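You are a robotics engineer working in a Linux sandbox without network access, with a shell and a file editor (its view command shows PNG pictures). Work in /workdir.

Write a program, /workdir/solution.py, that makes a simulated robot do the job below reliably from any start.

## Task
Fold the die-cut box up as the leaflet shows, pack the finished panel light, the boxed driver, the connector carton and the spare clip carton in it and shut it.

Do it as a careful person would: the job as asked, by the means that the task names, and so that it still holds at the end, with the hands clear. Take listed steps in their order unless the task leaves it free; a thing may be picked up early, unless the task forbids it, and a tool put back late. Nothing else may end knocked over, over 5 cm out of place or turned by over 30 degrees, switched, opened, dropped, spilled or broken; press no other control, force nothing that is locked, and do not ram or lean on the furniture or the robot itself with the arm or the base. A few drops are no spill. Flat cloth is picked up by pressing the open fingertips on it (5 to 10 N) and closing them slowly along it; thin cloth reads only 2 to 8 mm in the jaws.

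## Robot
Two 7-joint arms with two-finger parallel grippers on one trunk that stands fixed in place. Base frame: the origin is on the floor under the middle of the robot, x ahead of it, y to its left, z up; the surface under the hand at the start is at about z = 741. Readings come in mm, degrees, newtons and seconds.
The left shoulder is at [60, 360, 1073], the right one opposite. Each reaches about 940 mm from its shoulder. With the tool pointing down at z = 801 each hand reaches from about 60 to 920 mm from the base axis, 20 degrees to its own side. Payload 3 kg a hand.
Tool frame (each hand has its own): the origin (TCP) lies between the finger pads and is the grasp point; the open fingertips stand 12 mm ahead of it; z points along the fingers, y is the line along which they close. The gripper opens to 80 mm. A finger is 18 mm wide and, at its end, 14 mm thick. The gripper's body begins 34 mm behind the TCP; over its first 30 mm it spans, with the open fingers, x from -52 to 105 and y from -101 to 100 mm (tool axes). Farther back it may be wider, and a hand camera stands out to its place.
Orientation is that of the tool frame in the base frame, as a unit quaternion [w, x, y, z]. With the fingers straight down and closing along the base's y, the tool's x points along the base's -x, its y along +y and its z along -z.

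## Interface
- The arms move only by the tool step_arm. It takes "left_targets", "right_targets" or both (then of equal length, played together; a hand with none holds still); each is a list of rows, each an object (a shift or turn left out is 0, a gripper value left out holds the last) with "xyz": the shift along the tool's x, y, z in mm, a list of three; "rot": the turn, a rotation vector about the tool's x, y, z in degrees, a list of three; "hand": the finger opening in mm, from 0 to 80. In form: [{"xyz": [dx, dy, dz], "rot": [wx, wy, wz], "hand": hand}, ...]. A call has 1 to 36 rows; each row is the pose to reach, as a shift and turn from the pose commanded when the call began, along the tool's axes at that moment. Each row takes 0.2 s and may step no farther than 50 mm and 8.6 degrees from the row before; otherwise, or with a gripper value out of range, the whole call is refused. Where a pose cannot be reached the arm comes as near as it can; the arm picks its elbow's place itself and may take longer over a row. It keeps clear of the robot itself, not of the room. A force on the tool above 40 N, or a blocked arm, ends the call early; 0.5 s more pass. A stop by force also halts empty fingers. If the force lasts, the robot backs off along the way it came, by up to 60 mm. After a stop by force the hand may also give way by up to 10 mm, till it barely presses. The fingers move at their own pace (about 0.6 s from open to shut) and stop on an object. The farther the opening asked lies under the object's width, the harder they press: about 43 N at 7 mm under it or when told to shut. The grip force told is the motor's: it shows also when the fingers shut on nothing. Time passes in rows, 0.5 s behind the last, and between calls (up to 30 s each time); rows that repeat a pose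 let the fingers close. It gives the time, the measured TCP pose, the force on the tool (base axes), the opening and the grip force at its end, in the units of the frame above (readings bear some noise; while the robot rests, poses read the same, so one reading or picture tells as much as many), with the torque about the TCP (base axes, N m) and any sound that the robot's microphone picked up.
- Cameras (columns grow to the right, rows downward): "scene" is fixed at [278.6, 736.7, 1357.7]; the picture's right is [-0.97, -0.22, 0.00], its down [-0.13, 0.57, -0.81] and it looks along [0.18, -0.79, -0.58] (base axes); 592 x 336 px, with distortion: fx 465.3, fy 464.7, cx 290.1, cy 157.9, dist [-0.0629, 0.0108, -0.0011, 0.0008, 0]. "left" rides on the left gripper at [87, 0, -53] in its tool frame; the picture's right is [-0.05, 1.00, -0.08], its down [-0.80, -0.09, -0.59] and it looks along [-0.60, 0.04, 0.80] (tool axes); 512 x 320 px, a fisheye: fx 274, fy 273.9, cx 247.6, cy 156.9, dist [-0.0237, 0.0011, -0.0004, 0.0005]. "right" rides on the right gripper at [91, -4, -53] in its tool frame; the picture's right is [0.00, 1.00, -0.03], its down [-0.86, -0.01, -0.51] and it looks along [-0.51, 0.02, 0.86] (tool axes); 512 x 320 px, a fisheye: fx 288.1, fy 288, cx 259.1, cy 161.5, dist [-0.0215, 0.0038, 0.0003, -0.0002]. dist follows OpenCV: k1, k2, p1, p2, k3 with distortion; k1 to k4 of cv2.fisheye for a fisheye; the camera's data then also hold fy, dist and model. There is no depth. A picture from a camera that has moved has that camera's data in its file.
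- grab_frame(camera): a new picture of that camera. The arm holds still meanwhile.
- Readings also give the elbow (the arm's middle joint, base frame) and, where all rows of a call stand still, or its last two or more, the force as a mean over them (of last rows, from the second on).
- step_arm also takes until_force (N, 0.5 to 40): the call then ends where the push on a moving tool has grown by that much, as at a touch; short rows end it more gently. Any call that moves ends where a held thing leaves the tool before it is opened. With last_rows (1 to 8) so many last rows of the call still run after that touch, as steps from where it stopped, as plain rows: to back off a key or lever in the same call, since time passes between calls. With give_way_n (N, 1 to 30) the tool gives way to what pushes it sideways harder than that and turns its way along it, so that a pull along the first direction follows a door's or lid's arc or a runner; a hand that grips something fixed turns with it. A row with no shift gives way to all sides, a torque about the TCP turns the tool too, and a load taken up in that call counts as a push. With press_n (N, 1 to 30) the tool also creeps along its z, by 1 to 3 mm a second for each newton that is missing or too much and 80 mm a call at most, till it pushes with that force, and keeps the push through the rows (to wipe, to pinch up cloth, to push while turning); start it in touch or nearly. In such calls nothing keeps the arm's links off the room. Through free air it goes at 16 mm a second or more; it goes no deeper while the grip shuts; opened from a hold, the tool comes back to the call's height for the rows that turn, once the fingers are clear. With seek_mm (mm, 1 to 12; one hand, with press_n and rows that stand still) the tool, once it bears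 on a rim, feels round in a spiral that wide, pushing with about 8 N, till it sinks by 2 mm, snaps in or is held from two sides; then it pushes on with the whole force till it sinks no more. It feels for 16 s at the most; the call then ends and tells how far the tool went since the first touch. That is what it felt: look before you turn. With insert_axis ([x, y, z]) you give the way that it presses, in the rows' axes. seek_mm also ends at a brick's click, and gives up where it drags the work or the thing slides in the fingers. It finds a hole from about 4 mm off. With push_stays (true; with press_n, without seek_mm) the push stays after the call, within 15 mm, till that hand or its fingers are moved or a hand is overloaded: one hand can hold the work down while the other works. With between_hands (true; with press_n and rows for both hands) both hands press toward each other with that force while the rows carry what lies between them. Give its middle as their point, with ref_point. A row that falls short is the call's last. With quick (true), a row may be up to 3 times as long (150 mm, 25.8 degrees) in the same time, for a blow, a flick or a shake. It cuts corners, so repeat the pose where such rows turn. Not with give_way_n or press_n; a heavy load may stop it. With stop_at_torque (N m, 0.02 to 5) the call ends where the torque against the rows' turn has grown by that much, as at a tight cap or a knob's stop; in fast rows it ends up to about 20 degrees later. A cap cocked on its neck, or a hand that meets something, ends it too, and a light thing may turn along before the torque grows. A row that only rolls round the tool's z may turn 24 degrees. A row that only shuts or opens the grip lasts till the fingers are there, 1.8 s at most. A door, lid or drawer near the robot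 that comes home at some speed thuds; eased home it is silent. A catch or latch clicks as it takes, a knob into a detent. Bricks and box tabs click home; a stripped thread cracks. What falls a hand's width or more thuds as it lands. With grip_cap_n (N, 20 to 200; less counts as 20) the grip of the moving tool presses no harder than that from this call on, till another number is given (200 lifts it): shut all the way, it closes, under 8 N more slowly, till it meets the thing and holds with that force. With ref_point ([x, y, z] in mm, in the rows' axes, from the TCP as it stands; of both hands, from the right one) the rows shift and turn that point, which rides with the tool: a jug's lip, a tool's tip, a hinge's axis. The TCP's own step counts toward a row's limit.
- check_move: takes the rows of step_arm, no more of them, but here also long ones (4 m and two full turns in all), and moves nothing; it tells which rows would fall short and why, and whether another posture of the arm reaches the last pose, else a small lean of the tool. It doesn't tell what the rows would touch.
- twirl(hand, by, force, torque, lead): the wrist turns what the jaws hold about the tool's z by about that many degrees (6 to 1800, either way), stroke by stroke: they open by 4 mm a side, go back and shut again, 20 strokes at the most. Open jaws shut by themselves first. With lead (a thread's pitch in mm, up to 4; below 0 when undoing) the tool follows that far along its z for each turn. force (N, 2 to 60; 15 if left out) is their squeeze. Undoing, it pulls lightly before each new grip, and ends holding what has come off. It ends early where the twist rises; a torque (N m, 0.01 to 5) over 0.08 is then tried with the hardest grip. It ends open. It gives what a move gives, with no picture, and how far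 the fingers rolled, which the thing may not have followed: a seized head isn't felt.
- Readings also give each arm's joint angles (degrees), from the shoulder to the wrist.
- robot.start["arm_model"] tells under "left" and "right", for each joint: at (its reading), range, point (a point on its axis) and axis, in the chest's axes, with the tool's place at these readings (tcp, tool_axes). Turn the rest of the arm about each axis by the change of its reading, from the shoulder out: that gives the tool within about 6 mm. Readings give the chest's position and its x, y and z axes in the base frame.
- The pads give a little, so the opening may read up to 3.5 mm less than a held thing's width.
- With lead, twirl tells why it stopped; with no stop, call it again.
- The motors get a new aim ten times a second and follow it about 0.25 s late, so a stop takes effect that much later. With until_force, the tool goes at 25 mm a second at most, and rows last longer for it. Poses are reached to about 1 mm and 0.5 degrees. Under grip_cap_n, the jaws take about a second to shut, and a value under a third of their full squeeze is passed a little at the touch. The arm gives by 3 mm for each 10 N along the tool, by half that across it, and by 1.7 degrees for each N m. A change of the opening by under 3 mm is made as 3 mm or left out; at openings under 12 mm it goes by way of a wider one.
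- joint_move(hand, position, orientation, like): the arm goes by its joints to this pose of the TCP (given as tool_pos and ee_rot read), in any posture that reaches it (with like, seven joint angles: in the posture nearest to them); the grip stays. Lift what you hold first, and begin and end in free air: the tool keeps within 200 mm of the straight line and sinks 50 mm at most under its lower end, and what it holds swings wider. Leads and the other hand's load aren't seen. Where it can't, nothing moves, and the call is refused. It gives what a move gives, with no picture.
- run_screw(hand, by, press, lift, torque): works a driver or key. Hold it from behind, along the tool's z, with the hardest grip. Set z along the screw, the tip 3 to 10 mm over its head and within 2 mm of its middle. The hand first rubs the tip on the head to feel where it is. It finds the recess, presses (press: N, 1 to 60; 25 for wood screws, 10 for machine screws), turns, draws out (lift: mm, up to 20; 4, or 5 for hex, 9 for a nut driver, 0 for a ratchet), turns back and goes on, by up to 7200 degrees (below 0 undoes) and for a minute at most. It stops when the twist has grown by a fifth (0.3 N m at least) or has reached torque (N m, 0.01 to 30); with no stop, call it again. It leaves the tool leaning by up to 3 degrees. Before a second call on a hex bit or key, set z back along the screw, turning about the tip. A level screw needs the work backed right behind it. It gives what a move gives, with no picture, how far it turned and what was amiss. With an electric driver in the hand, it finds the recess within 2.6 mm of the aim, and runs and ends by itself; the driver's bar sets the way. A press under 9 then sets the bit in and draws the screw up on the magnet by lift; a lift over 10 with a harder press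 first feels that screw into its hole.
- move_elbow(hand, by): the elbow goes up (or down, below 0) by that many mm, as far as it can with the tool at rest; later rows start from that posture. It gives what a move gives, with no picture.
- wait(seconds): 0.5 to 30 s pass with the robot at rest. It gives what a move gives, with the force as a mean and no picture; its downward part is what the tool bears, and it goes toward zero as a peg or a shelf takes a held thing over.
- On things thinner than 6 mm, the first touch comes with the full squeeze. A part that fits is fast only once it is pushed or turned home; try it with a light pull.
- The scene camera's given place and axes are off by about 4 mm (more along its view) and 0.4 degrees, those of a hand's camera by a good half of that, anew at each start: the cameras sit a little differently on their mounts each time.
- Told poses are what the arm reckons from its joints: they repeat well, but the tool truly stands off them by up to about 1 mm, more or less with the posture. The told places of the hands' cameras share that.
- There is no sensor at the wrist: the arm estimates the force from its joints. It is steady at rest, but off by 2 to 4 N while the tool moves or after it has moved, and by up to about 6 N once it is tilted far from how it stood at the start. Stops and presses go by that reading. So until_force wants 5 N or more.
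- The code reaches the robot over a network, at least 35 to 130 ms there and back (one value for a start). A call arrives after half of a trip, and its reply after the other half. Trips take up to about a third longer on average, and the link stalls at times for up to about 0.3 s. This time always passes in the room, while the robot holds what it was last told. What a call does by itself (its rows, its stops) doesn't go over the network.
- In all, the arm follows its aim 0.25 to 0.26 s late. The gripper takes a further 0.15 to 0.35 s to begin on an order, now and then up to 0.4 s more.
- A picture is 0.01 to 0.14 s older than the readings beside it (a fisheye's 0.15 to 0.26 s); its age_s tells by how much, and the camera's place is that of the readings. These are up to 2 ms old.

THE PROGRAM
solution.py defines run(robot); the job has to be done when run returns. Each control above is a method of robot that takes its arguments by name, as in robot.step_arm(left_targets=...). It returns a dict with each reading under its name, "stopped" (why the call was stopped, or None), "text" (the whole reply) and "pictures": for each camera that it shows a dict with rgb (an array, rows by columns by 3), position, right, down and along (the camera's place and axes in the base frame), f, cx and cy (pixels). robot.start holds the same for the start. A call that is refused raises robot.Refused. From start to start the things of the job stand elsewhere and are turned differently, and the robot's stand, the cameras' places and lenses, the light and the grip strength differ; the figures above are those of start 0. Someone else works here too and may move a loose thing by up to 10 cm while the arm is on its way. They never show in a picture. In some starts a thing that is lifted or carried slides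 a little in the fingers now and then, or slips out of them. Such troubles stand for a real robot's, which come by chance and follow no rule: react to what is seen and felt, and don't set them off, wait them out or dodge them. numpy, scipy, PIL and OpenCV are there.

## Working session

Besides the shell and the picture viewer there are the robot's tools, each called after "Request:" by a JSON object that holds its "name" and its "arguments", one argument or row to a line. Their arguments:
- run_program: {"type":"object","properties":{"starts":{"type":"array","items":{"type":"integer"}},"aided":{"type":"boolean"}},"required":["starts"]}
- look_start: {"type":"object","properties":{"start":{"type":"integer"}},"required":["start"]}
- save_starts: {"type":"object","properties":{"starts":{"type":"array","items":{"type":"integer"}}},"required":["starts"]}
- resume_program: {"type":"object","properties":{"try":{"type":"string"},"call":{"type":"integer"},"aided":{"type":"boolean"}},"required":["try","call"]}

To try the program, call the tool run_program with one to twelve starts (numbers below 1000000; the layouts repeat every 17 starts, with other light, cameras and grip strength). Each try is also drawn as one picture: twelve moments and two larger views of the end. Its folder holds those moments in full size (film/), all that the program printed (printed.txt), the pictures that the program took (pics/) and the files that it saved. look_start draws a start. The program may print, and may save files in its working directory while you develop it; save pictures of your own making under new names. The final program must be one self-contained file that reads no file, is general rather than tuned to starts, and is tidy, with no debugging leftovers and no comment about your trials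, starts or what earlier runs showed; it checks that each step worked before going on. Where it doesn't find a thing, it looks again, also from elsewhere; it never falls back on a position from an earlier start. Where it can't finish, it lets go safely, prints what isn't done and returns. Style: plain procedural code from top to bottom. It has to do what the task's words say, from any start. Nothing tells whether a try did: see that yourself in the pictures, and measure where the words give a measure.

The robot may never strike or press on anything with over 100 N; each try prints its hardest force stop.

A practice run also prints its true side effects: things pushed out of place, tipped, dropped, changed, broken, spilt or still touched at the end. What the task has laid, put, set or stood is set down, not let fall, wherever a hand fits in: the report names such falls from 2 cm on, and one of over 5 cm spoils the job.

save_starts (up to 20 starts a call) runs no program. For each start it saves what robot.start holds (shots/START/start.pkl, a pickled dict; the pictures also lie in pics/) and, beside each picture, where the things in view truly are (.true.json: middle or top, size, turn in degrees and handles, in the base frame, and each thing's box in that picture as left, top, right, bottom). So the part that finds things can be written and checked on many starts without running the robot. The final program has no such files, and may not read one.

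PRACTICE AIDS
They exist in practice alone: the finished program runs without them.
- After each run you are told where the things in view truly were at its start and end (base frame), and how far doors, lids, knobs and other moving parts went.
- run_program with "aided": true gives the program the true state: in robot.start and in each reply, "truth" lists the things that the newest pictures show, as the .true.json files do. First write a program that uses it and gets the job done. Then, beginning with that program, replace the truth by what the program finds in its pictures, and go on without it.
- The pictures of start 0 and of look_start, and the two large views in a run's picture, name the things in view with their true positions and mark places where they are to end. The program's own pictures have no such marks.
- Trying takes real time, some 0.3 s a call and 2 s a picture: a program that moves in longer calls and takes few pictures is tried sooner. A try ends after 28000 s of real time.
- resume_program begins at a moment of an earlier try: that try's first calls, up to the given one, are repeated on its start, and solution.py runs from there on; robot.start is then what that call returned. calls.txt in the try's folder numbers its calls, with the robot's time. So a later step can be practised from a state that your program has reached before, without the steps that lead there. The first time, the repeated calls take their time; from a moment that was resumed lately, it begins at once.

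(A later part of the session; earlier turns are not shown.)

```bash
cd /workdir && cat s2.py
```

```text
# ---------------------------------------------------------------- cameras

def block(xs, ys, zs):
    return np.array([[x, y, z] for x in xs for y in ys for z in zs], float)


HAND_BLOCKS = [block((-32, 32), (-102, 102), (-32, -105)), block((-56, 108), (-26, 26), (-50, -100)),
               block((64, 108), (-26, 26), (-30, -60)), block((-55, 55), (-85, 85), (-105, -260))]


def project(view, points):
    """Where points show in a hand camera's fisheye picture."""
    x, y, z = np.moveaxis((points - view['eye']) @ view['axes'], -1, 0)
    radius = np.hypot(x, y) + 1e-9
    angle = np.minimum(np.arctan2(radius, z), 1.4)
    scale = angle * np.polyval([*view['dist'][::-1], 1], angle ** 2) / radius
    return np.stack([view['cx'] + view['f'] * x * scale, view['cy'] + view['fy'] * y * scale], -1)


def pick(image, pixels):
    """The image's values at these pixels; 0 outside it."""
    flat = pixels.reshape(-1, 2).astype(np.float32)
    padded = np.vstack([flat, np.zeros((1000 - len(flat) % 1000, 2), np.float32)]).reshape(-1, 1000, 2)
    values = cv2.remap(image, padded, None, cv2.INTER_LINEAR).reshape(-1, *image.shape[2:])
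    return values[:len(flat)].reshape(pixels.shape[:-1] + image.shape[2:])


def robot_free(view):
    """1 where the picture shows no part of the robot's hands and forearms, else 0."""
    mask = np.ones(view['rgb'].shape[:2], np.float32)
    for hand in HANDS:
        position, rotation = tool_pose(hand)
        half = reading(hand, 'grip_width') / 2
        finger = np.vstack([block((-11, 11), (half - 3, half + 16), (14,)),
                            block((-14, 14), (half - 3, half + 32), (-20, -36))])
        parts = [finger, finger * [1, -1, 1]] + HAND_BLOCKS[:1 if hand == view['hand'] else None]
        parts = [part @ rotation.T + position for part in parts]
        if hand != view['hand']:
            joints = arm_pose(hand, reading(hand, 'joint angles'))[2]
            parts.append(np.vstack([joint + block(*[(-75, 75)] * 3) for joint in joints[[3, 4, 6]]]))
        for part in parts:
            points = np.linspace(part[:, None], part[None], 7).reshape(-1, 3)
            rays = points - view['eye']
            points = points[rays @ view['axes'][:, 2] > 0.2 * norm(rays)]
            if len(points):
                cv2.fillConvexPoly(mask, cv2.convexHull(project(view, points).astype(np.int32)), 0)
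    mask[:2] = mask[-2:] = mask[:, :2] = mask[:, -2:] = 0
    return mask


def remounted(view, error):
    """The view with its camera shifted (mm) and turned (degrees) along its own axes."""
    turn = cv2.Rodrigues(np.radians(error[3:]))[0]
    return dict(view, eye=view['eye'] + view['axes'] @ error[:3], axes=view['axes'] @ turn)


def take_view(hand):
    job.reply = job.robot.wait(seconds=0.5)
    view = dict(job.robot.grab_frame(camera=hand)['pictures'][hand], hand=hand)
    view['eye'] = np.array(view['position'], float)
    view['axes'] = np.column_stack([view['right'], view['down'], view['along']])
    view['rgb'] = cv2.GaussianBlur(view['rgb'].astype(np.float32), (0, 0), 0.7)
    view['free'] = robot_free(view)
    return remounted(view, job.mount[hand])


# An outline is (pixels, inward normals, shade): points along the edges that a model shows in one
# view, and for each the change of colour (a unit vector) that is expected on stepping inward.

def edge_profiles(view, outline, reach):
    """How strongly the expected edge shows at each offset along the normals."""
    pixels, normals, shade = outline
    offsets = np.arange(-reach - 1, reach + 1.1, 0.5)
    probes = pixels[:, None] + offsets[:, None] * normals[:, None]
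    colours = pick(view['rgb'], probes)
    along = np.einsum('nkc,nc->nk', colours, shade)
    strength = (along[:, 2:] - along[:, :-2]) / (colours.mean((1, 2))[:, None] + 20)
    shown = (pick(view['free'], probes).min(1) > 0.99) & shade.any(1)
    return offsets[1:-1], strength * shown[:, None], shown


def edge_count(view, outline, reach):
    """How many points of the outline lie on an edge, and how many are in view."""
    _, strength, shown = edge_profiles(view, outline, reach)
    return np.tanh(np.maximum(strength.max(1), 0) ** 2 / 0.012).sum(), shown.sum()


def edge_evidence(views, model, values, reach=1):
    return np.sum([edge_count(view, model(values, view), reach) for view in views], 0)


def fit_outline(views, model, guess, doubt, reaches=(10, 6, 3, 2)):
    """Adjust a model's values until its outline lies on the pictures' edges."""
    values, doubt = np.array(guess, float), np.array(doubt, float)
    for reach in reaches:
        slopes, gaps = [], []
        for view in views:
            outline = model(values, view)
            offsets, strength, _ = edge_profiles(view, outline, reach)
            best = (strength * (1 - 0.5 * (offsets / offsets[-1]) ** 2))[:, 1:-1].argmax(1) + 1
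            before, peak, after = (strength[np.arange(len(best)), best + k] for k in (-1, 0, 1))
            good = (peak > 0.06) & (2 * peak > before + after)
            between = np.clip((after - before) / np.maximum(2 * peak - before - after, 1e-6) / 4, -0.5, 0.5)
            moved = [model(values + 0.01 * unit, view)[0] - outline[0] for unit in np.eye(len(values))]
            slopes.append(np.einsum('knc,nc->nk', moved, outline[1])[good] / 0.01)
            gaps.append((offsets[best] + between)[good])
        slopes, gaps, change = np.vstack(slopes), np.concatenate(gaps), np.zeros(len(values))
        for width in np.geomspace(reach, 0.3 + reach / 10, 8):
            weighted = slopes.T / (1 + ((gaps - slopes @ change) / width) ** 2) ** 2
            change = np.linalg.solve(weighted @ slopes + np.diag(doubt ** -2),
                                     weighted @ gaps + (guess - values) / doubt ** 2)
        values += change
    return values


def polygon_samples(corners, spacing):
    """Points along a flat polygon's edges, and for each a neighbour along the edge and one inside."""
    corners = np.array(corners, float)
    samples = []
    for a, b in zip(corners, np.roll(corners, -1, 0)):
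        count = int(norm(b - a) // spacing)
        along = (b - a) / norm(b - a)
        inward = corners.mean(0) - a - along * ((corners.mean(0) - a) @ along)
        for t in (np.arange(count) + 0.5) / max(count, 1):
            samples.append(a + (b - a) * t + np.array([0 * along, along, inward / norm(inward)]))
    return np.array(samples)


def outline_of(view, samples, shade):
    here, along, inside = np.moveaxis(project(view, samples), 1, 0)
    normals = (along - here)[:, ::-1] * [1, -1] / (norm(along - here)[:, None] + 1e-9)
    normals *= np.sign(np.sum(normals * (inside - here), 1))[:, None]
    return here, normals, np.broadcast_to(shade, (len(here), 3))


# ---------------------------------------------------------------- the box's shape

def mirrored(half):
    return half + [(-u, v) for u, v in half[::-1]]


def die_cut():
    """The panels as name: (parent, point on the crease, direction away from the crease, corners)."""
    panels = {
        'floor': (None, None, None, mirrored([(119.5, -97.5), (119.5, 97.5)])),
        'front': ('floor', (0, 97.5), (0, 1), mirrored([(120, 97.5), (120, 150.5)])),
        'ledge': ('front', (0, 150.5), (0, 1), mirrored([(116.5, 150.5), (116.5, 157.4)])),
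        'inner': ('ledge', (0, 157.4), (0, 1), mirrored([(116.5, 157.4), (113.5, 209)])),
        'back': ('floor', (0, -97.5), (0, -1), mirrored([(119.5, -97.5), (119.5, -150.5)])),
        'lid': ('back', (0, -150.5), (0, -1), mirrored([(115, -150.5), (115, -335.7)])),
        'flap': ('lid', (0, -335.7), (0, -1), mirrored([(109, -335.7), (97, -380)]))}
    for s, side in ((1, 'far'), (-1, 'near')):
        wall = [(119.5, -94.3), (172.8, -94.3), (172.8, 94.3), (119.5, 94.3)]
        ear = [(122.5, 94.3), (171, 94.3), (171, 134), (160, 154), (122.5, 154)]
        wing = [(115, -154), (128, -161), (141, -177), (157.5, -207), (157.5, -313), (115, -330)]
        panels[f'{side} side'] = 'floor', (119.5 * s, 0), (s, 0), np.multiply(wall, (s, 1))
        panels[f'{side} wing'] = 'lid', (115 * s, 0), (s, 0), np.multiply(wing, (s, 1))
        for t, end in ((1, 'front'), (-1, 'back')):
            panels[f'{side} {end} ear'] = f'{side} side', (0, 94.3 * t), (0, t), np.multiply(ear, (s, t))
    return panels


PANELS = die_cut()
PANEL_SAMPLES = {name: polygon_samples(panel[3], 8) for name, panel in PANELS.items()}
SLOT_SAMPLES = np.vstack([polygon_samples([(u, 88.5), (u + 37, 88.5), (u + 37, 93), (u, 93)], 2.2) for u in (-84, 47)])
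TABLE, BROWN, WHITE = range(3)
SHADES = np.zeros((3, 3, 3))
SHADES[BROWN, TABLE] = 0.85, 0.52, 0.05
SHADES[WHITE, TABLE] = 0.58, 0.58, 0.58
SHADES[WHITE, BROWN] = -0.1, 0.35, 0.93
SHADES[BROWN, WHITE] = 0.1, -0.35, -0.93


def panel_frames(origin, yaw, folds):
    """For each panel, the rotation and shift that take its flat (u, v, 0) to its middle plane."""
    frames = {'floor': (spin(UP, yaw), origin + 1.5 * UP)}
    for name, (parent, crease, away, _) in list(PANELS.items())[1:]:
        rotation, shift = frames[parent]
        turned = rotation @ spin([away[1], -away[0], 0], folds[name])
        frames[name] = turned, shift + (rotation - turned)[:, :2] @ crease
    return frames


def in_polygon(points, corners):
    corners = np.array(corners, float)
    normals = (np.roll(corners, -1, 0) - corners)[:, ::-1] * [1, -1]
    sides = points @ normals.T > np.sum(corners * normals, 1)
    return sides.all(-1) | ~sides.any(-1)


def first_hits(eye, points, frames):
    """The colour and the number of the panel that the rays toward these points meet first."""
    nearest, colour, panel = np.full(len(points), np.inf), np.full(len(points), TABLE), np.full(len(points), -1)
    for number, (name, (rotation, shift)) in enumerate(frames.items()):
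        start, rays = (eye - shift) @ rotation, (points - eye) @ rotation
        length = (1.5 * np.sign(start[2]) - start[2]) / (rays[:, 2] + 1e-9)
        hit = (0 < length) & (length < nearest) & in_polygon(start[:2] + length[:, None] * rays[:, :2], PANELS[name][3])
        nearest[hit], colour[hit], panel[hit] = length[hit], BROWN if start[2] > 0 else WHITE, number
    return colour, panel


def box_edges(view, origin, yaw, folds):
    """Points along the edges of the box's panels and slots, and their shades as this view shows them."""
    frames = panel_frames(origin, yaw, folds)
    samples, backs, owners = [], [], []
    for number, (name, (rotation, shift)) in enumerate(frames.items()):
        normal = rotation[:, 2] * np.sign((view['eye'] - shift) @ rotation[:, 2])
        samples.append(PANEL_SAMPLES[name] @ rotation[:, :2].T + shift + 1.5 * normal)
        backs += [-2 * normal] * len(samples[-1])
        owners += [number] * len(samples[-1])
    samples, backs = np.vstack(samples), np.array(backs)
    slots = SLOT_SAMPLES @ spin(UP, yaw)[:, :2].T + origin + 3 * UP
    inward, rays = samples[:, 2] - samples[:, 0], samples[:, 0] - view['eye']
    probes = np.vstack([samples[:, 0] + 3 * inward, samples[:, 0] - 7 * inward, slots[:, 0]])
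    (inside, outside, _), (panel, _, over_slot) = (np.split(part, [len(samples), 2 * len(samples)])
                                                   for part in first_hits(view['eye'], probes, frames))
    shown = (panel == owners) & (np.sum(backs * rays, 1) > 0.24 * norm(rays))
    top_shows = (inward[:, 2] < -0.8) & (inside == BROWN)
    shades = [SHADES[inside, outside] * shown[:, None], -SHADES[BROWN, TABLE] * (over_slot == 0)[:, None]]
    return np.vstack([samples + (backs * top_shows[:, None])[:, None], slots]), np.vstack(shades)


def box_outline(view, origin, yaw, folds):
    return outline_of(view, *box_edges(view, origin, yaw, folds))


def covered_by_box(points, origin, yaw):
    """Which points of the table lie under the flat blank."""
    flat = (points - origin[:2]) @ spin(UP, yaw)[:2, :2]
    return np.any([in_polygon(flat, panel[3]) for panel in PANELS.values()], 0)


# ---------------------------------------------------------------- surveying the table

CELL = 4.0
GRID = np.dstack(np.meshgrid(np.arange(200, 1200, CELL), np.arange(-900, 800, CELL), indexing='ij'))


def from_above(view, height):
    """The picture laid on a level plane over GRID, and where it covers that plane."""
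    pixels = project(view, np.dstack([GRID, np.full(GRID.shape[:2], height)]))
    return pick(view['rgb'], pixels), pick(view['free'], pixels) > 0.99


def find_blank(views, height):
    """Search the table for the flat blank's outline. Returns its origin, its yaw and the share that fits."""
    slopes = np.zeros((2, *GRID.shape[:2]), np.float32)
    for view in views:
        colours, seen = from_above(view, height)
        redness = np.log(colours[..., 0] + 10) - 0.5 * np.log(colours[..., 2] + 10)
        slope = np.array([ndimage.gaussian_filter(redness, 1.5, order) for order in ((1, 0), (0, 1))])
        slopes += slope / np.hypot(np.hypot(*slope), 0.06) * ndimage.binary_erosion(seen, iterations=5)
    samples = np.vstack(list(PANEL_SAMPLES.values()))
    inward = samples[:, 2] - samples[:, 0]
    outer = ~covered_by_box(samples[:, 0] - 7 * inward, np.zeros(2), 0)
    best = []
    for yaw in range(-80, 81, 2):
        turn = spin(UP, yaw)[:2, :2]
        cells = np.round(samples[outer, 0] @ turn.T / CELL).astype(int) + 100
        pattern = np.zeros((201, 201, 2), np.float32)
        pattern[tuple(cells.T)] = inward[outer] @ turn.T
        score = sum(cv2.filter2D(slopes[k], -1, pattern[..., k], borderType=cv2.BORDER_CONSTANT) for k in (0, 1))
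        best.append((score.max(), *GRID.reshape(-1, 2)[score.argmax()], height, yaw))

    def model(values, view):
        return box_outline(view, values[:3], values[3], dict.fromkeys(PANELS, 0))
    values = fit_outline(views, model, max(best)[1:], (30, 30, 15, 5))
    found, in_view = edge_evidence(views, model, values, 2)
    return values[:3], values[3], found / max(in_view, 150)


def against_table(view, height):
    """The view from above as (brightness, redness, blueness) relative to the bare table, and its cover."""
    colours, seen = from_above(view, height)
    logs = ndimage.gaussian_filter(np.log(colours + 12), (0.7, 0.7, 0))
    tones = np.dstack([logs.mean(2), logs[..., 0] - logs[..., 1], logs[..., 2] - logs[..., 1]])
    seen = ndimage.binary_erosion(seen, iterations=2)
    sample = seen & job.bare
    return tones - np.median(tones[sample if sample.sum() > 50 else seen], 0), seen


def largest_patch(mask):
    patches = ndimage.label(mask)[0]
    return patches == np.bincount(patches[mask], minlength=2)[1:].argmax() + 1


def table_depth(points):
    """How far points lie beyond the table's near edge."""
    return points[..., 0] - np.polyval(job.edge, points[..., 1])


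def map_table(views):
    """Find the bare table, its near edge and the leaflet that stands at its back."""
    blank = covered_by_box(GRID, job.origin, job.yaw)
    away = ndimage.distance_transform_edt(~blank) * CELL
    job.bare = (away > 15) & (away < 130) & (GRID[..., 0] > job.origin[0] - 100)
    dark, bright, looks = np.zeros((3, *blank.shape))
    for view in views:
        tones, seen = against_table(view, job.origin[2])
        looks += seen
        dark += seen & (tones[..., 0] < 0.4) & (norm(tones[..., 1:]) < 0.11)
        bright += seen & (tones[..., 0] > 0.5)
    bare = ndimage.binary_opening(ndimage.binary_closing(dark > 0), np.ones((7, 7)))
    rim = bare[1:] & ~bare[:-1] & (np.roll(looks, 3, 0)[1:] > 0) & (away[1:] > 12)
    rim = GRID[1:][rim & (GRID[1:, :, 0] < job.origin[0])]
    lines = []
    for slope in np.arange(-0.3, 0.3, 0.005):
        counts, steps = np.histogram(rim[:, 0] - slope * rim[:, 1], np.arange(210, 700, 2))
        counts = np.convolve(counts, np.ones(5), 'same')
        lines.append((counts.max(), slope, steps[counts.argmax()]))
    count, *job.edge = max(lines)
    if count < 40:
        raise Stuck("the table's edge was not found")
    depth = table_depth(GRID)
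    job.bare = largest_patch((bare | (away < 15)) & (depth > 0) & (depth < 660))
    hull = cv2.convexHull(np.argwhere(job.bare)[:, ::-1].astype(np.int32))
    job.table = cv2.fillConvexPoly(np.zeros(blank.shape, np.uint8), hull, 1) > 0
    job.bare &= bare
    tall = ndimage.binary_closing((bright > 0) & ~bare & (away > 8) & (depth > 330) & (depth < 560), iterations=2)
    job.leaflet = GRID[ndimage.binary_opening(tall & (abs(GRID[..., 1]) < 400), np.ones((9, 9)))]


# ---------------------------------------------------------------- finding the things

def search_box(views, spread):
    """The box's rough place (x, y, yaw) within this many mm of where it was."""
    edges = [box_edges(view, job.origin, job.yaw, job.folds) for view in views]
    edges = [(samples[shades.any(1)][::2] - job.origin, shades[shades.any(1)][::2]) for samples, shades in edges]
    steps = np.arange(-spread, spread + 1, 8)
    scores = []
    for x, y, turn in block(steps, steps, np.arange(-(spread // 24), spread // 24 + 1) * 3):
        score = -0.1 * norm([x, y, 4 * turn])
        for view, (samples, shades) in zip(views, edges):
            outline = outline_of(view, samples @ spin(UP, turn).T + job.origin + [x, y, 0], shades)
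            score += edge_count(view, outline, 4)[0]
        scores.append((score, job.origin[0] + x, job.origin[1] + y, job.yaw + turn))
    return max(scores)[1:]


def fit_box(views, creases, spread):
    """Update the box's place and the angles of these creases. Returns the share of its outline that fits."""
    def model(values, view):
        folds = job.folds | dict(zip(creases, values[3:]))
        return box_outline(view, np.r_[values[:2], job.origin[2]], values[2], folds)
    guess = [*search_box(views, spread), *(job.folds[name] for name in creases)]
    doubt = [5, 5, 2] + [10] * len(creases)
    values = fit_outline(views, model, guess, doubt, (9, 5, 3))
    for k in range(3, len(values)):
        trials = [np.r_[values[:k], angle, values[k + 1:]] for angle in range(0, 110, 4)]
        scores = [np.dot(edge_evidence(views, model, trial, 2), (1, -0.4)) - abs(trial[k] - guess[k]) / 10
                  for trial in trials]
        values = trials[np.argmax(scores)]
    values = fit_outline(views, model, values, doubt, (3, 2))
    found, in_view = edge_evidence(views, model, values, 1.5)
    share = found / max(in_view, 30)
    if share > 0.5:
        job.origin[:2], job.yaw = values[:2], values[2]
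        job.folds.update(zip(creases, values[3:]))
    return share


def look(hands, *creases):
    """Measure anew where the box stands and how far these creases are folded."""
    views = [take_view(hand) for hand in hands]
    if fit_box(views, creases, 24) <= 0.5 and fit_box(views, creases, 112) <= 0.5:
        raise Stuck('the box is not where or how it should be')
    return views


LAMP_RIM = polygon_samples(85 * heading(np.arange(0, 360, 5)).T, 7)
BLUE = (-2.6, 3.4)
CARTONS = {  # size, weights of redness and blueness that single out its colour, shade of its edge
    'boxed driver': ((70, 36, 22), BLUE, (0.2, 0.45, 0.87)),
    'connector carton': ((42, 30, 20), (1.45, -1.45), (0.93, 0.33, -0.15)),
    'spare clip carton': ((42, 34, 20), (-4.0, -2.0), (0.05, 0.95, 0.3))}


def find_lamp(views):
    """The middle and the yaw of the panel light as it stands on edge, its flange to the left."""
    def model(values, view):
        rotation = spin(UP, values[2]) @ spin([1, 0, 0], 92)
        rim = LAMP_RIM @ rotation[:, :2].T + [*values[:2], job.origin[2] + 89] - 15 * rotation[:, 2]
        return outline_of(view, rim, SHADES[WHITE, TABLE] * (rim[:, 0, 2:] > job.origin[2] + 70))
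    fits = [(0, 0, 0, 0)]
    for view in views:
        tones, seen = against_table(view, job.origin[2] + 10)
        rack = largest_patch(seen & (tones[..., 1:] @ BLUE > 1) & job.table & (GRID[..., 1] > job.origin[1]))
        tones, seen = against_table(view, job.origin[2] + 150)
        white = seen & (tones[..., 0] > 0.6) & (norm(tones[..., 1:]) < 0.2)
        cells = GRID[largest_patch(white & ndimage.binary_dilation(rack, iterations=20))]
        for shift in block((-20, 0, 20, 40), (-8, 8), (0,)) if len(cells) > 50 else ():
            values = fit_outline(views, model, [*cells.mean(0), 0] + shift, (30, 30, 10))
            found, in_view = edge_evidence(views, model, values, 2)
            fits.append((found / max(in_view, 30), *values))
    share, x, y, yaw = max(fits)
    return SimpleNamespace(middle=np.array([x, y, job.origin[2] + 89]), yaw=yaw) if share > 0.5 else None


def carton_outline(view, values, size, base, shade):
    samples = polygon_samples(mirrored([(size[0] / 2, -size[1] / 2), (size[0] / 2, size[1] / 2)]), 4)
    foot = samples @ spin(UP, values[2])[:, :2].T + [*values[:2], base]
    facing = np.sum((foot[:, 0] - foot[:, 2]) * (view['eye'] - foot[:, 0]), 1) > 60
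    weights = np.r_[np.ones(len(foot)), facing]
    return outline_of(view, np.vstack([foot + size[2] * UP, foot]), weights[:, None] * shade)


def find_carton(name, views, lift=0):
    """A carton that lies on any of its faces, lift mm above the table, or None."""
    size, hue, shade = CARTONS[name]
    base, fits = job.origin[2] + lift, []
    for view in views:
        tones, seen = against_table(view, base + 20)
        coloured = ndimage.binary_closing(tones[..., 1:] @ hue > 1, iterations=2) & seen
        patches = ndimage.label(coloured & (norm(GRID - job.rack[:2]) > 140))[0]
        areas = np.bincount(patches.ravel()) * CELL ** 2 / (size[0] * size[1])
        cells = GRID[largest_patch(((0.25 < areas) & (areas < 3))[patches] & job.table)]
        for order in ((0, 1, 2), (0, 2, 1), (1, 2, 0)) if len(cells) else ():
            lying = np.take(size, order)

            def model(values, view):
                return carton_outline(view, values, lying, base, shade)
            for yaw in range(0, 180, 20):
                values = fit_outline(views, model, [*cells.mean(0), yaw], (20, 20, 30), (6, 4, 2))
                found, in_view = edge_evidence(views, model, values)
                fits.append((found / max(in_view, 30) + 0.1 * (order[2] == 2), *values, *lying))
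    if not fits or max(fits)[0] < 0.55:
        return None
    _, x, y, yaw, *lying = max(fits)
    return SimpleNamespace(foot=np.array([x, y, base]), yaw=yaw, size=lying, share=max(fits)[0])
```

```bash
cd /workdir && cat s3.py
```

```text
# ---------------------------------------------------------------- getting ready

WORK_YAW = -9.0
ELBOW = {'left': 10, 'right': 38}
SHOULDER = np.array([60.0, -360.0])


def survey():
    """Look over the table and find the blank, the panel light and the cartons."""
    for shift in (0, -70, 60):
        views = []
        for x, lean, *places in ((440, 20, 230, -360), (570, 10, 380, -280), (690, 0, 180, -450)):
            for hand, y in zip(HANDS, places):
                travel(hand, [(np.array([x + shift, y + shift, 1080.0]), orient(180, lean), 80)])
            views += [take_view(hand) for hand in HANDS]
        job.origin, job.yaw, share = find_blank(views, 741)
        if share < 0.6:
            continue
        map_table(views)
        lamp = find_lamp(views[::2])
        if lamp is None:
            continue
        job.rack = lamp.middle
        job.cartons = {name: find_carton(name, views[1::2]) for name in CARTONS}
        if all(job.cartons.values()):
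            return
    raise Stuck('not everything was found')


def work_place():
    """Where the blank is folded: clear of the rack, with its near side over the table's edge."""
    y = min(20, job.rack[1] - 345)
    edge = np.polyval(job.edge, y)
    return np.array([np.clip(480, edge + 125, edge + 140), y])


def distance_to(mask):
    return ndimage.distance_transform_edt(~mask) * CELL


def at_place(field, points):
    cells = np.clip(np.round((points[..., :2] - GRID[0, 0]) / CELL), 0, np.subtract(field.shape, 1)).astype(int)
    return field[cells[..., 0], cells[..., 1]]


def room_around_blank():
    """How far each place of the table is from all that the blank will pass over."""
    path = np.linspace([*job.origin[:2], job.yaw], [*work_place(), WORK_YAW], 5)
    path = np.vstack([path, path[-1] + [40, 180, 0]])
    return distance_to(np.any([covered_by_box(GRID, place, place[2]) for place in path], 0))


def grasp_clearance(name, pose):
    """How far the open hand stays from the leaflet and from the other cartons."""
    half = pose[2] / 2 + FINGER + 3
    hand = np.vstack([block((-9, 9), (-half, half), (TIP, 0)), block((-30, 30), np.arange(-100, 101, 25), (-34,)),
                      block((-52, 106), (-25, 25), (-50, -100))]) @ pose[1].T + pose[0]
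    gaps = [norm(hand[:, None, :2] - job.leaflet).min(initial=100) + 10]
    for other in (job.cartons[other] for other in job.cartons if other != name):
        local = (hand - other.foot) @ spin(UP, other.yaw)
        gaps.append(norm(np.maximum(abs(local) - np.multiply(other.size, (0.5, 0.5, 1)), 0)).min())
    return min(gaps)


def choose_grasp(name, spans, leans):
    """The best grasp with the jaws along the carton's length (span 0) or width (span 1), or None."""
    carton = job.cartons[name]
    outward = carton.foot[:2] - SHOULDER
    options = []
    for span in spans:
        for turn in (90 * span + 90, 90 * span + 270):
            relative = (carton.yaw + turn - bearing(outward) - 85) % 360 + 85
            azimuth = relative + bearing(outward)
            camera_far = np.cos(np.radians(relative)) > 0
            for lean in leans if relative < 378 and 100 < azimuth < 420 else ():
                toward = heading(azimuth + 180 * camera_far)
                pose = (carton.foot + max(20, carton.size[2] - 6) * UP, orient(azimuth, *toward * lean),
                        min(carton.size[span] + 20, 80))
                reach = norm(outward + 210 * np.sin(np.radians(lean)) * toward)
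                clearance = grasp_clearance(name, pose)
                if reach < 772 and clearance > 4 and (camera_far or lean <= 20):
                    options.append((lean + pose[2] / 4 + abs(relative - 200) / 20 - 3 * min(clearance, 20), pose))
    return min(options, key=lambda option: option[0])[1] if options else None


def spot_carton(name):
    """Look at a carton from close by, and around for it if it is no longer there."""
    last = job.cartons[name].foot[:2]
    places = [last, last + [50, -40], job.aim['right'][0][:2], box_point(-40, -200, 0)[:2], box_point(-40, 0, 0)[:2]]
    places += [np.array([np.polyval(job.edge, y) + depth, y]) for y in (-350, -550) for depth in (120, 380)]
    for number, place in enumerate(places):
        for height in (300 if number else 180, 180, 200):
            outward = place - [0.4 * height, 0] - SHOULDER
            eye = SHOULDER + outward / norm(outward) * np.clip(norm(outward), 300, 730)
            lean = 20 if norm(outward) < 280 else 0
            above = np.r_[eye, job.origin[2] + height], orient(180, lean), 80
            travel('right', [raised(job.aim['right'], 180), above])
            set_elbow('right', 0)
            views = [take_view('right')]
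            carton = find_carton(name, views)
            if carton is None:
                break
            job.cartons[name], moved, place = carton, norm(carton.foot[:2] - place), carton.foot[:2]
            if height < 300 and moved < 25 and carton.share > 0.8:
                return
    raise Stuck(f'the {name} was not found')


def take_carton(name, grasp):
    """Pick a carton up. Returns whether it is in the fingers."""
    position, rotation, width = grasp
    travel('right', [raised(grasp, 150)])
    set_elbow('right', 0)
    travel('right', [shifted(grasp, 30 * UP)], step=20)
    if not feel('right', grasp):
        held = set_fingers('right', 0, grip_cap_n=20)
        if held > 15 and abs(min(held + 21, 80) - width) < 4:
            return not go('right', [raised((position, rotation), 95)], step=15) and holds_something('right')
        set_fingers('right', width)
    travel('right', [raised(job.aim['right'], 95)], step=15)
    return False


def holds_something(hand):
    return reading(hand, 'grip_width') > 15 and reading(hand, 'grasp_force') > 5


def set_aside(name, room):
    """Put a carton on a free part of the table that is easy to reach."""
    for _ in range(4):
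        spot_carton(name)
        carton, grasp = job.cartons[name], choose_grasp(name, (0, 1), (0, 20, 32, 44))
        if grasp is None:
            break
        reach = norm(GRID - SHOULDER)
        leaflet = np.zeros(room.shape, bool)
        leaflet[tuple(((job.leaflet - GRID[0, 0]) / CELL).astype(int).T)] = True
        margins = [room - 95, distance_to(~job.table) - 55, distance_to(leaflet) - 135, 740 - reach, reach - 330,
                   work_place()[1] - 200 - GRID[..., 1], np.full(room.shape, 10)]
        margins += [norm(GRID - other.foot[:2]) - 105 for other in job.cartons.values() if other is not carton]
        spot = GRID.reshape(-1, 2)[np.argmax(30 * np.min(margins, 0) - norm(GRID - carton.foot[:2]))]
        down = np.r_[spot, grasp[0][2]], grasp[1]
        if take_carton(name, grasp) and not go('right', [raised(down, 95), shifted(down, 18 * UP)], step=20):
            feel('right', shifted(down, -8 * UP))
            carton.foot[:2], placed = spot, holds_something('right')
            set_fingers('right', grasp[2])
            travel('right', [raised(down, 120)], step=20)
            if placed:
                return
    raise Stuck(f'the {name} could not be moved')


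def clear_work_place():
    stand_aside('right')
    touch_card('left', 10, 20, box_orient(180))
    job.origin[2] = job.aim['left'][0][2] - TIP - 3
    stand_aside('left')
    room = room_around_blank()
    for name, carton in sorted(job.cartons.items(), key=lambda item: at_place(room, item[1].foot)):
        if at_place(room, carton.foot) < 50 + norm(carton.size[:2]) / 2:
            set_aside(name, room)


def look_at_blank():
    for hand in HANDS:
        stand_aside(hand)
    origin, yaw, share = find_blank([take_view(hand) for hand in HANDS], job.origin[2])
    if share < 0.5:
        raise Stuck('the blank was not found')
    job.origin[:2], job.yaw = origin[:2], yaw


def slide_blank():
    """Slide the blank to the work place under both hands."""
    look_at_blank()
    for _ in range(4):
        touch_card('left', 10, 70, box_orient(180))
        touch_card('right', 60, -190, box_orient(180))
        job.origin[2] = np.mean([job.aim[hand][0][2] for hand in HANDS]) - TIP - 3
        shift, turn = np.r_[work_place() - job.origin[:2], 0], WORK_YAW - job.yaw
        ways = {}
        for hand in HANDS:
            position, rotation = job.aim[hand]
            ways[hand] = [(position - depth * UP, rotation) for depth in (1, 2, 3)]
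            for t in np.linspace(0, 1, 6):
                turned = spin(UP, turn * t)
                ways[hand].append((job.origin + shift * t + turned @ (position - job.origin) - 4 * UP, turned @ rotation))
        move(ways, step=8, turn=2)
        for hand in HANDS:
            travel(hand, [raised(job.aim[hand], 105)])
        look_at_blank()
        if norm(work_place() - job.origin[:2]) < 12 and abs(WORK_YAW - job.yaw) < 3:
            return
    raise Stuck('the blank did not slide')


def check_cameras():
    """Find how each hand's camera truly sits, from views of the flat blank from three sides."""
    views = []
    for hand, v, azimuth in (('left', 60, 0), ('right', -110, 360)):
        views.append(take_view(hand))
        for pose in ((box_point(90, v, 235), box_orient(azimuth)), (box_point(-70, v, 210), box_orient(180, 10))):
            travel(hand, [pose])
            views.append(take_view(hand))
        stand_aside(hand)

    def model(values, view):
        error = values[3:9] if view['hand'] == 'left' else values[9:]
        return box_outline(remounted(view, error), np.r_[values[:2], job.origin[2]], values[2], job.folds)
    values = fit_outline(views, model, np.r_[job.origin[:2], job.yaw, np.zeros(12)],
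                         [10, 10, 2] + 2 * [2.5, 2.5, 2.5, 0.25, 0.25, 0.25], (6, 3, 2))
    job.origin[:2], job.yaw, job.mount = values[:2], values[2], {'left': values[3:9], 'right': values[9:]}


# ---------------------------------------------------------------- folding the tray

def end_name(s):
    return 'far' if s > 0 else 'near'


def overlook(hand, u, v, rotation, *creases):
    """Look down on the box with one hand while the other holds it."""
    travel(hand, [raised(job.aim[hand], 100), (box_point(u, v, 165), rotation, 80)])
    look([hand], *creases)


def lift_edge(hand, edge, out, radius, azimuth, load, rise, onward):
    """Raise a flat panel: push one finger's pad on its cut edge and carry the edge up by friction.

    The ways rise and onward are lists of (mm inward, height, opening, lean toward v).
    Returns whether the edge came along.
    """
    out, corner = box_vector(*out, 0), box_point(*edge, 0)
    overhangs = table_depth(corner) < -18
    upright = spin(np.cross(UP, out), 10 if overhangs else 3) @ box_orient(azimuth)
    finger = np.sign(upright[:, 1] @ out)

    def at(inward, height, width=60, lean=0):
        rotation = spin(box_vector(-1, 0, 0), lean) @ upright
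        return corner - out * inward + height * UP - rotation @ [0, finger * width / 2, TIP], rotation, width
    hover(hand, at(-6, 8), 90, ELBOW[hand])
    if feel(hand, at(-6, -5)):
        corner[2] += job.aim[hand][0][2] - at(0, 0)[0][2]
    elif overhangs:
        corner[2], load = corner[2] - 4, 4.5
    push = 4
    stopped = go(hand, [at(-6, -0.7), at(push, -0.7)], step=1.4)
    while not stopped and reading(hand, 'grasp_force') < load and reading(hand, 'ft_force') @ out < 25 and push < 25:
        push += min(4, 1.2 * (load + 0.6 - reading(hand, 'grasp_force')))
        stopped = go(hand, [at(push, -0.7)], step=1.4)
    arc = [at(push + radius - np.sqrt(radius ** 2 - z ** 2), z) for z in (0.5, *range(2, 23, 2), 25)]
    stopped = stopped or go(hand, arc + [at(push - 3 + x, z) for x, z in rise], step=4)
    lifted = not stopped and reading(hand, 'grasp_force') > 1.2
    if not lifted or go(hand, [at(push - 4 + x, *rest) for x, *rest in onward], step=8):
        go(hand, [at(-6, 34)], step=10)
    return lifted


def overfold(hand, s, crease, width, rotation, tops):
    """Push a raised side or wing far over with the shut fingers, so that it springs back to upright."""
    def at(angle):
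        cosine, sine = heading(angle)
        radius = width if angle < 90 else width - 13
        height = max(1.5 + radius * sine - 1.5 * cosine - (13 + 10 * cosine if angle < 90 else 0), 4)
        return box_point(crease[0] + s * (radius * cosine + 1.5 * sine + 9), crease[1], height + TIP), rotation, 0
    travel(hand, [raised(at(20), 90)])
    travel(hand, [at(20)], step=20)
    way = [at(angle) for angle in (35, 45, 55, 65)]
    for top in tops:
        angles = (*np.linspace(80, top - 15, 6), top - 11, top - 8, top - 5, top - 2, top)
        if go(hand, way + [at(angle) for angle in angles]):
            break
        way = [at(125), at(105)]
    go(hand, [at(125), at(105), at(80), at(65)])


def stand_up(panel, s, crease, width, load, rounds, enough):
    """Fold a side or wing (s = 1: the far one, -1: the near one) until it stands by itself."""
    hand, holder = ('right', 'left')[::s]
    name, (u, v), rotation = f'{end_name(s)} {panel}', crease, box_orient(270 + 90 * s, 0, -14 * s)
    rise = [(14, 0.62 * width), (0.46 * width, 0.72 * width)]
    onward = [(0.67 * width, 0.75 * width, 44, -9 * s), (1.57 * width - 31, 0.78 * width, 28, -16 * s),
              (10, 0.67 * width, 24, -16 * s), (-5, width, 24, -16 * s)]
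    hold_down(holder, -46 * s, v + 34 * s, box_orient(270 - 90 * s, -15 * s, 13 * s), 21, elbow=ELBOW[holder])
    for attempt in range(9):
        keep_holding()
        if job.folds[name] > 26:
            overfold(hand, s, (u * s, v - 13 * s), width, rotation, rounds.pop(0))
            job.folds[name] = 83
        elif lift_edge(hand, ((u + width) * s, v), (s, 0), width, 180 + 90 * s, min(load + 0.7 * attempt, 10), rise, onward):
            job.folds[name] = 40
        overlook(hand, 125 * s, v - 13 * s, rotation, name)
        if job.folds[name] > enough or not rounds:
            break
    if job.folds[name] < enough - 6:
        raise Stuck(f'the {name} does not stay up')
    for each in (hand, holder):
        stand_aside(each, max(230, SIDE[each] * v + 200))
    look(HANDS)


def fold_sides():
    for s in (-1, 1):
        rounds = [np.linspace(147, 154, 6) + 2 * s, np.array([154, 156]) + 2 * s, np.array([157, 159]) + 2 * s]
        stand_up('side', s, (119.5, -10 * s), 53.3, 6.3, rounds, 78)


def fold_ear(s, t):
    """Grip an ear and turn it in, then pinch it flat against its side so that it stays square."""
    hand, side = 'left' if t > 0 else 'right', f'{end_name(s)} side'
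    name = f"{end_name(s)} {'front' if t > 0 else 'back'} ear"
    upright = box_orient(180 - 90 * t)
    leaning = box_orient(180 - 90 * t, 3 * s)
    crease = box_point(119.5 * s, 94.3 * t, 1.5) - 40 * leaning[:, 2]

    def turned(angle, width):
        turn = spin(-leaning[:, 2], angle * s * t)
        return crease + turn @ box_vector(0, 38 * t, 0), turn @ leaning, width

    def at(outer_pad, v, width):
        return box_point((outer_pad - width / 2) * s, v * t, 36), upright, width
    keep_holding()
    hover(hand, shifted(turned(0, 56), box_vector(6 * s, 0, 0)), 95, 5)
    go(hand, [turned(0, 30), turned(0, 5), turned(0, 5)])
    go(hand, [turned(angle, 5) for angle in (*np.linspace(0, 120, 18), *np.linspace(120, 60, 10))])
    go(hand, [turned(60, 30)] * 3 + [shifted(turned(60, 30), 45 * UP)])
    for least in (12, 9):
        hover(hand, at(140, 146, 50), 85)
        way = [at(140, 110, 50), at(136, 90, 50), at(128, 80, 50)]
        for width in (40, 30, 20, least):
            way += [opened(way[-1], width)] * 2 + [at(123.5, 68, width)]
        go(hand, way, step=12)
        go(hand, [opened(way[-1], 40)] * 2 + [at(123.5, 68, 40)] + [opened(at(123.5, 68, 40), 80)] * 2, step=12)
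        go(hand, [at(128, 60, 80), at(120, 60, 80), at(120, 60, 80), at(134, 60, 80)], step=4)
        job.folds[name] = 88
        overlook(hand, 100 * s, 115 * t, upright, name, side)
        if job.folds[name] > 80:
            return
    raise Stuck(f'the {name} does not stay in')


def fold_ears():
    for t, holder, v in ((1, 'right', -170), (-1, 'left', 140)):
        hold_down(holder, 0, v, box_orient(180 + 90 * t), 15, elbow=8)
        fold_ear(1, t)
        fold_ear(-1, t)
        stand_aside(OTHER[holder])
        stand_aside(holder)
        look(HANDS)


def crease_front():
    """Stand the raised inner wall up, grip it and carry it round. Returns whether the front wall came along."""
    def pushing(wall, slope, width, gap=0):
        v, z = (99, 0) + 53 * heading(wall) + 58.3 * heading(slope)
        return box_point(0, v + gap - width / 2, z), box_orient(180), width

    def carrying(wall, width):
        return box_point(0, *((97.5, 45) + (55, 47) * heading(wall))), box_orient(180, 0, wall / 15), width
    wall, slope = job.folds['front'], job.folds['front'] + job.folds['ledge'] + 3
    gripped = wall + 0.6 * (100 - slope) * (wall > 10)
    hover('left', pushing(wall, slope, 50, 12))
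    way = [pushing(*stage) for stage in np.linspace((wall, slope, 50), (gripped, 102, 16), 12)]
    go('left', way + way[-1:] * 2 + [shifted(way[-1], box_vector(0, 4, -13)), carrying(gripped, 16)], step=6)
    came = (0.5 < set_fingers('left', 0, grip_cap_n=200) < 8
            and not go('left', [carrying(angle, 0) for angle in np.linspace(gripped, 91, 14)])
            and 0.5 < reading('left', 'grip_width') < 7)
    go('left', [carrying(angle, 0) for angle in np.linspace(90, 50, 6)] if came else [job.aim['left']])
    set_fingers('left', 40)
    go('left', [raised(job.aim['left'], 130)])
    job.folds.update(front=42 if came else 15, ledge=30)
    return came


def raise_front():
    for attempt in range(8):
        keep_holding()
        if job.folds['front'] + job.folds['ledge'] > 20:
            if crease_front():
                overlook('left', -40, 150, box_orient(180), 'ledge')
                return
        elif lift_edge('left', (0, 209), (0, 1), 80, 180, min(5.4 + 0.5 * attempt, 7.5), [(12, 35), (26, 47)],
                       [(42, 53), (52, 54), (30, 49), (10, 34), (-8, 34)]):
            job.folds.update(ledge=33, inner=3)
        overlook('left', -40, 150, box_orient(180), 'front', 'ledge')
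    raise Stuck('the front wall did not fold')


def roll_front():
    """Roll the inner wall over the ears with one finger while the other backs the front wall."""
    def on_inner_wall(wall, slope, radius):
        return ((97.5, 1.5) + 53 * heading(wall) + 7 * heading(wall + min(0.8 * (slope - wall), 90))
                + radius * heading(slope) + 1.5 * heading(slope - 90))

    def pushing(wall, slope, lean, width):
        rotation = box_orient(180, 0, lean)
        return box_point(0, *on_inner_wall(wall, slope, 44)) - rotation @ [0, -width / 2 - FINGER, TIP], rotation, width

    def backing(wall, slope, lean, slack=0):
        contact, outward = on_inner_wall(wall, slope, 28), heading(wall - 90)
        width = (((97.5, 1.5) - contact) @ outward + 1.5) / (heading(-lean) @ outward)
        return on_back_pad(box_point(0, *contact), lean, width + slack)
    keep_holding()
    hover('left', shifted(pushing(42, 72, 5, 30), box_vector(0, 22, 0)), 125)
    jammed = (go('left', [pushing(42, 72, 5, 30), pushing(60, 99, 14, 50), pushing(74, 125, 24, 60), pushing(77, 146, 34, 60)], step=10)
              or go('left', [backing(77, 158, 34, 20)] + [backing(77, 166, 34, slack) for slack in (18, 13, 8, 4, 0, 0)], step=4)
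              or go('left', [backing(78, 178, 32), backing(90, 180, 26)], step=2)
              or go('left', [backing(91, 172, 26), backing(90, 184, 24)], step=2))
    if not jammed:
        stand_aside('right')
        jammed = go('left', [backing(90, slope, np.interp(slope, (184, 240), (24, 0))) for slope in np.linspace(186, 245, 20)])
    if jammed:
        raise Stuck('the inner wall jammed')


def lock_front():
    """Squeeze the two walls together and press them down until the tabs click into their slots."""
    upright = box_orient(180)
    go('left', [(box_point(0, 99.5 - w / 2, z), upright, w) for w, z in ((26, 42), (29, 37), (32, 32), (32, 28))], step=3)
    job.heard = ''
    for v in (89, 89, 92, 92, 92):
        go('left', [(box_point(0, v, 28), upright, 30)] * 4)
        if set_fingers('left', 0, grip_cap_n=200) < 10.5:
            break
    go('left', [(box_point(0, 94.5, 28), upright, 30)] * 4)
    set_fingers('left', 0, grip_cap_n=200)
    set_fingers('left', 0, grip_cap_n=20)
    for newtons in (12, 20, 27):
        if job.heard.count('click') < 2:
            go('left', [job.aim['left']] * 10, press_n=newtons)
    travel('left', [opened(shifted(job.aim['left'], 3 * UP), 40)] * 4 + [raised(job.aim['left'], 105)])
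    stand_aside('left')
    if job.heard.count('click') < 2:
        raise Stuck('the tabs did not click home')
    job.folds.update({name: 90 for name in PANELS if job.folds[name]})
    look(HANDS)


def fold_front():
    hold_down('right', 0, -38, box_orient(270, 0, -16), 21, elbow=30)
    raise_front()
    roll_front()
    lock_front()


# ---------------------------------------------------------------- creasing the lid

def pinch_side(v):
    hover('left', (box_point(-120, v, 43), box_orient(90), 28), elbow=10)
    if not 0.5 < set_fingers('left', 0, grip_cap_n=200) < 8:
        raise Stuck('the side wall was not gripped')


def let_side_go(aside=230):
    set_fingers('left', 28)
    travel('left', [raised(job.aim['left'], 105)])
    stand_aside('left', aside)


def shift_tray(y):
    """Slide the tray along the table by its near wall, with the lid well on the table."""
    lid = spin(UP, WORK_YAW) @ [0, -262, 0]
    x = max(np.polyval(job.edge, y + lid[1]) + 105 - lid[0], np.polyval(job.edge, y) + 125)
    pinch_side(-40)
    job.origin[:2], job.yaw = (x, y), WORK_YAW
    go('left', [(box_point(-120, -40, 43.5), box_orient(90))], step=12, turn=2)
    let_side_go()
    stand_aside('right')
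    look(HANDS)


def backward(angle):
    """The direction of a panel behind the tray that has risen by this angle."""
    return box_vector(0, *heading(180 - angle))


def on_lid(angle, distance):
    """A point of the lid's middle line; up to 90 degrees the back wall turns with the lid."""
    return box_point(0, -97.5, 1.5) + 53 * backward(min(angle, 90)) + distance * backward(angle)


def raise_back():
    """Crease the back wall by lifting the lid at its far wing."""
    def at(angle, width):
        grip = on_lid(angle, 117) + box_vector(117, 0, 0) + 30 * backward(angle + 90)
        return grip, box_orient(270, 0, angle - 18), width
    hover('right', at(0, 30), 110, 25)
    if not 0.5 < set_fingers('right', 0, grip_cap_n=200) < 8:
        raise Stuck('the wing was not gripped')
    go('right', [at(angle, 0) for angle in np.linspace(0, 64, 24)])
    go('right', [at(angle, 0) for angle in np.linspace(60, 20, 9)] + [at(20, 30)] * 4)
    travel('right', [shifted(at(20, 30), 60 * UP)], step=15)
    travel('right', [(box_point(-90, -300, 150), box_orient(180), 80)])
    job.folds['back'] = 12
    look(['right'], 'back')
    if job.folds['back'] < 5:
        raise Stuck('the back wall did not crease')


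def flap_grip(lid, flap, width, out=26):
    return on_lid(lid, 185.2) + out * backward(lid + flap), box_orient(180, 0, lid + flap - 90), width


def on_back_pad(point, lean, width):
    """The pose that puts the tip of the rear finger's pad at this point."""
    rotation = box_orient(180, 0, lean)
    return point - rotation @ [0, -width / 2, TIP], rotation, width


def behind_lid(angle, distance, lean=-35, width=76):
    return on_back_pad(on_lid(angle, distance) - 1.5 * backward(angle + 90), lean, width)


def hook_under(end):
    """Slip the rear finger under the raised lid, whose end lies this far from its crease."""
    low = np.degrees(18 / (end + 53))
    travel('right', [raised(job.aim['right'], 150), shifted(behind_lid(low, end + 30), 120 * UP)])
    set_elbow('right', 0)
    travel('right', [behind_lid(2.2 * low, end + 30)], step=15)
    if go('right', [behind_lid(low, end + 25), behind_lid(low, end - 12)], until_force=6, step=3):
        raise Stuck('the finger did not get under the lid')


def fold_flap():
    """Lift the lid by the flap's end, grip the flap, and fold it over while laying the lid down."""
    def pressing(flap, radius, lean, width):
        return on_back_pad(on_lid(0, 185.2) + radius * backward(flap) - 1.5 * backward(flap + 90), lean, width)
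    hook_under(229.5)
    go('right', [behind_lid(angle, np.interp(angle, (4, 45), (217, 200)), np.interp(angle, (15, 45), (-35, -45)))
                 for angle in np.linspace(5, 45, 16)])
    go('right', [behind_lid(45, 200, -45, width) for width in (60, 44, 28, 12)] + [flap_grip(45, 0, 0)] * 4, step=8)
    if not 0.5 < reading('right', 'grip_width') < 8:
        raise Stuck('the flap was not gripped')
    go('right', [flap_grip(45 - 44 * t, 90 * t, 0) for t in np.linspace(0, 1, 24)]
       + [flap_grip(1, flap, 0) for flap in (97, 104, 111, 118)])
    go('right', [pressing(118, 14, 28, 8), pressing(118, 16, 24, 14), pressing(118, 19, 18, 20),
                 pressing(120, 23, 12, 26), pressing(122, 27, 6, 32), pressing(125, 30, 0, 36)])
    for top in (168, 170, 170):
        go('right', [pressing(flap, 30, 0, 36) for flap in np.linspace(125, top, 12)])
        go('right', [pressing(flap, 30, 0, 36) for flap in np.linspace(top, 105, 6)])
    travel('right', [pressing(80, 30, 0, 50), shifted(pressing(80, 30, 0, 50), 70 * UP)], step=10)
    job.folds.update(back=0, flap=92)


def crease_lid():
    shift_tray(min(90, job.rack[1] - 165))
    stand_aside('right', 460)
    for s in (-1, 1):
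        stand_up('wing', s, (115, -262), 42.5, 8.5, [[167, 167], [167], [170], [172]], 88)
    pinch_side(30)
    raise_back()
    fold_flap()
    let_side_go()
    stand_aside('right', 400)
    look(HANDS, 'flap')
    if job.folds['flap'] < 75:
        raise Stuck('the flap does not stay folded')
```

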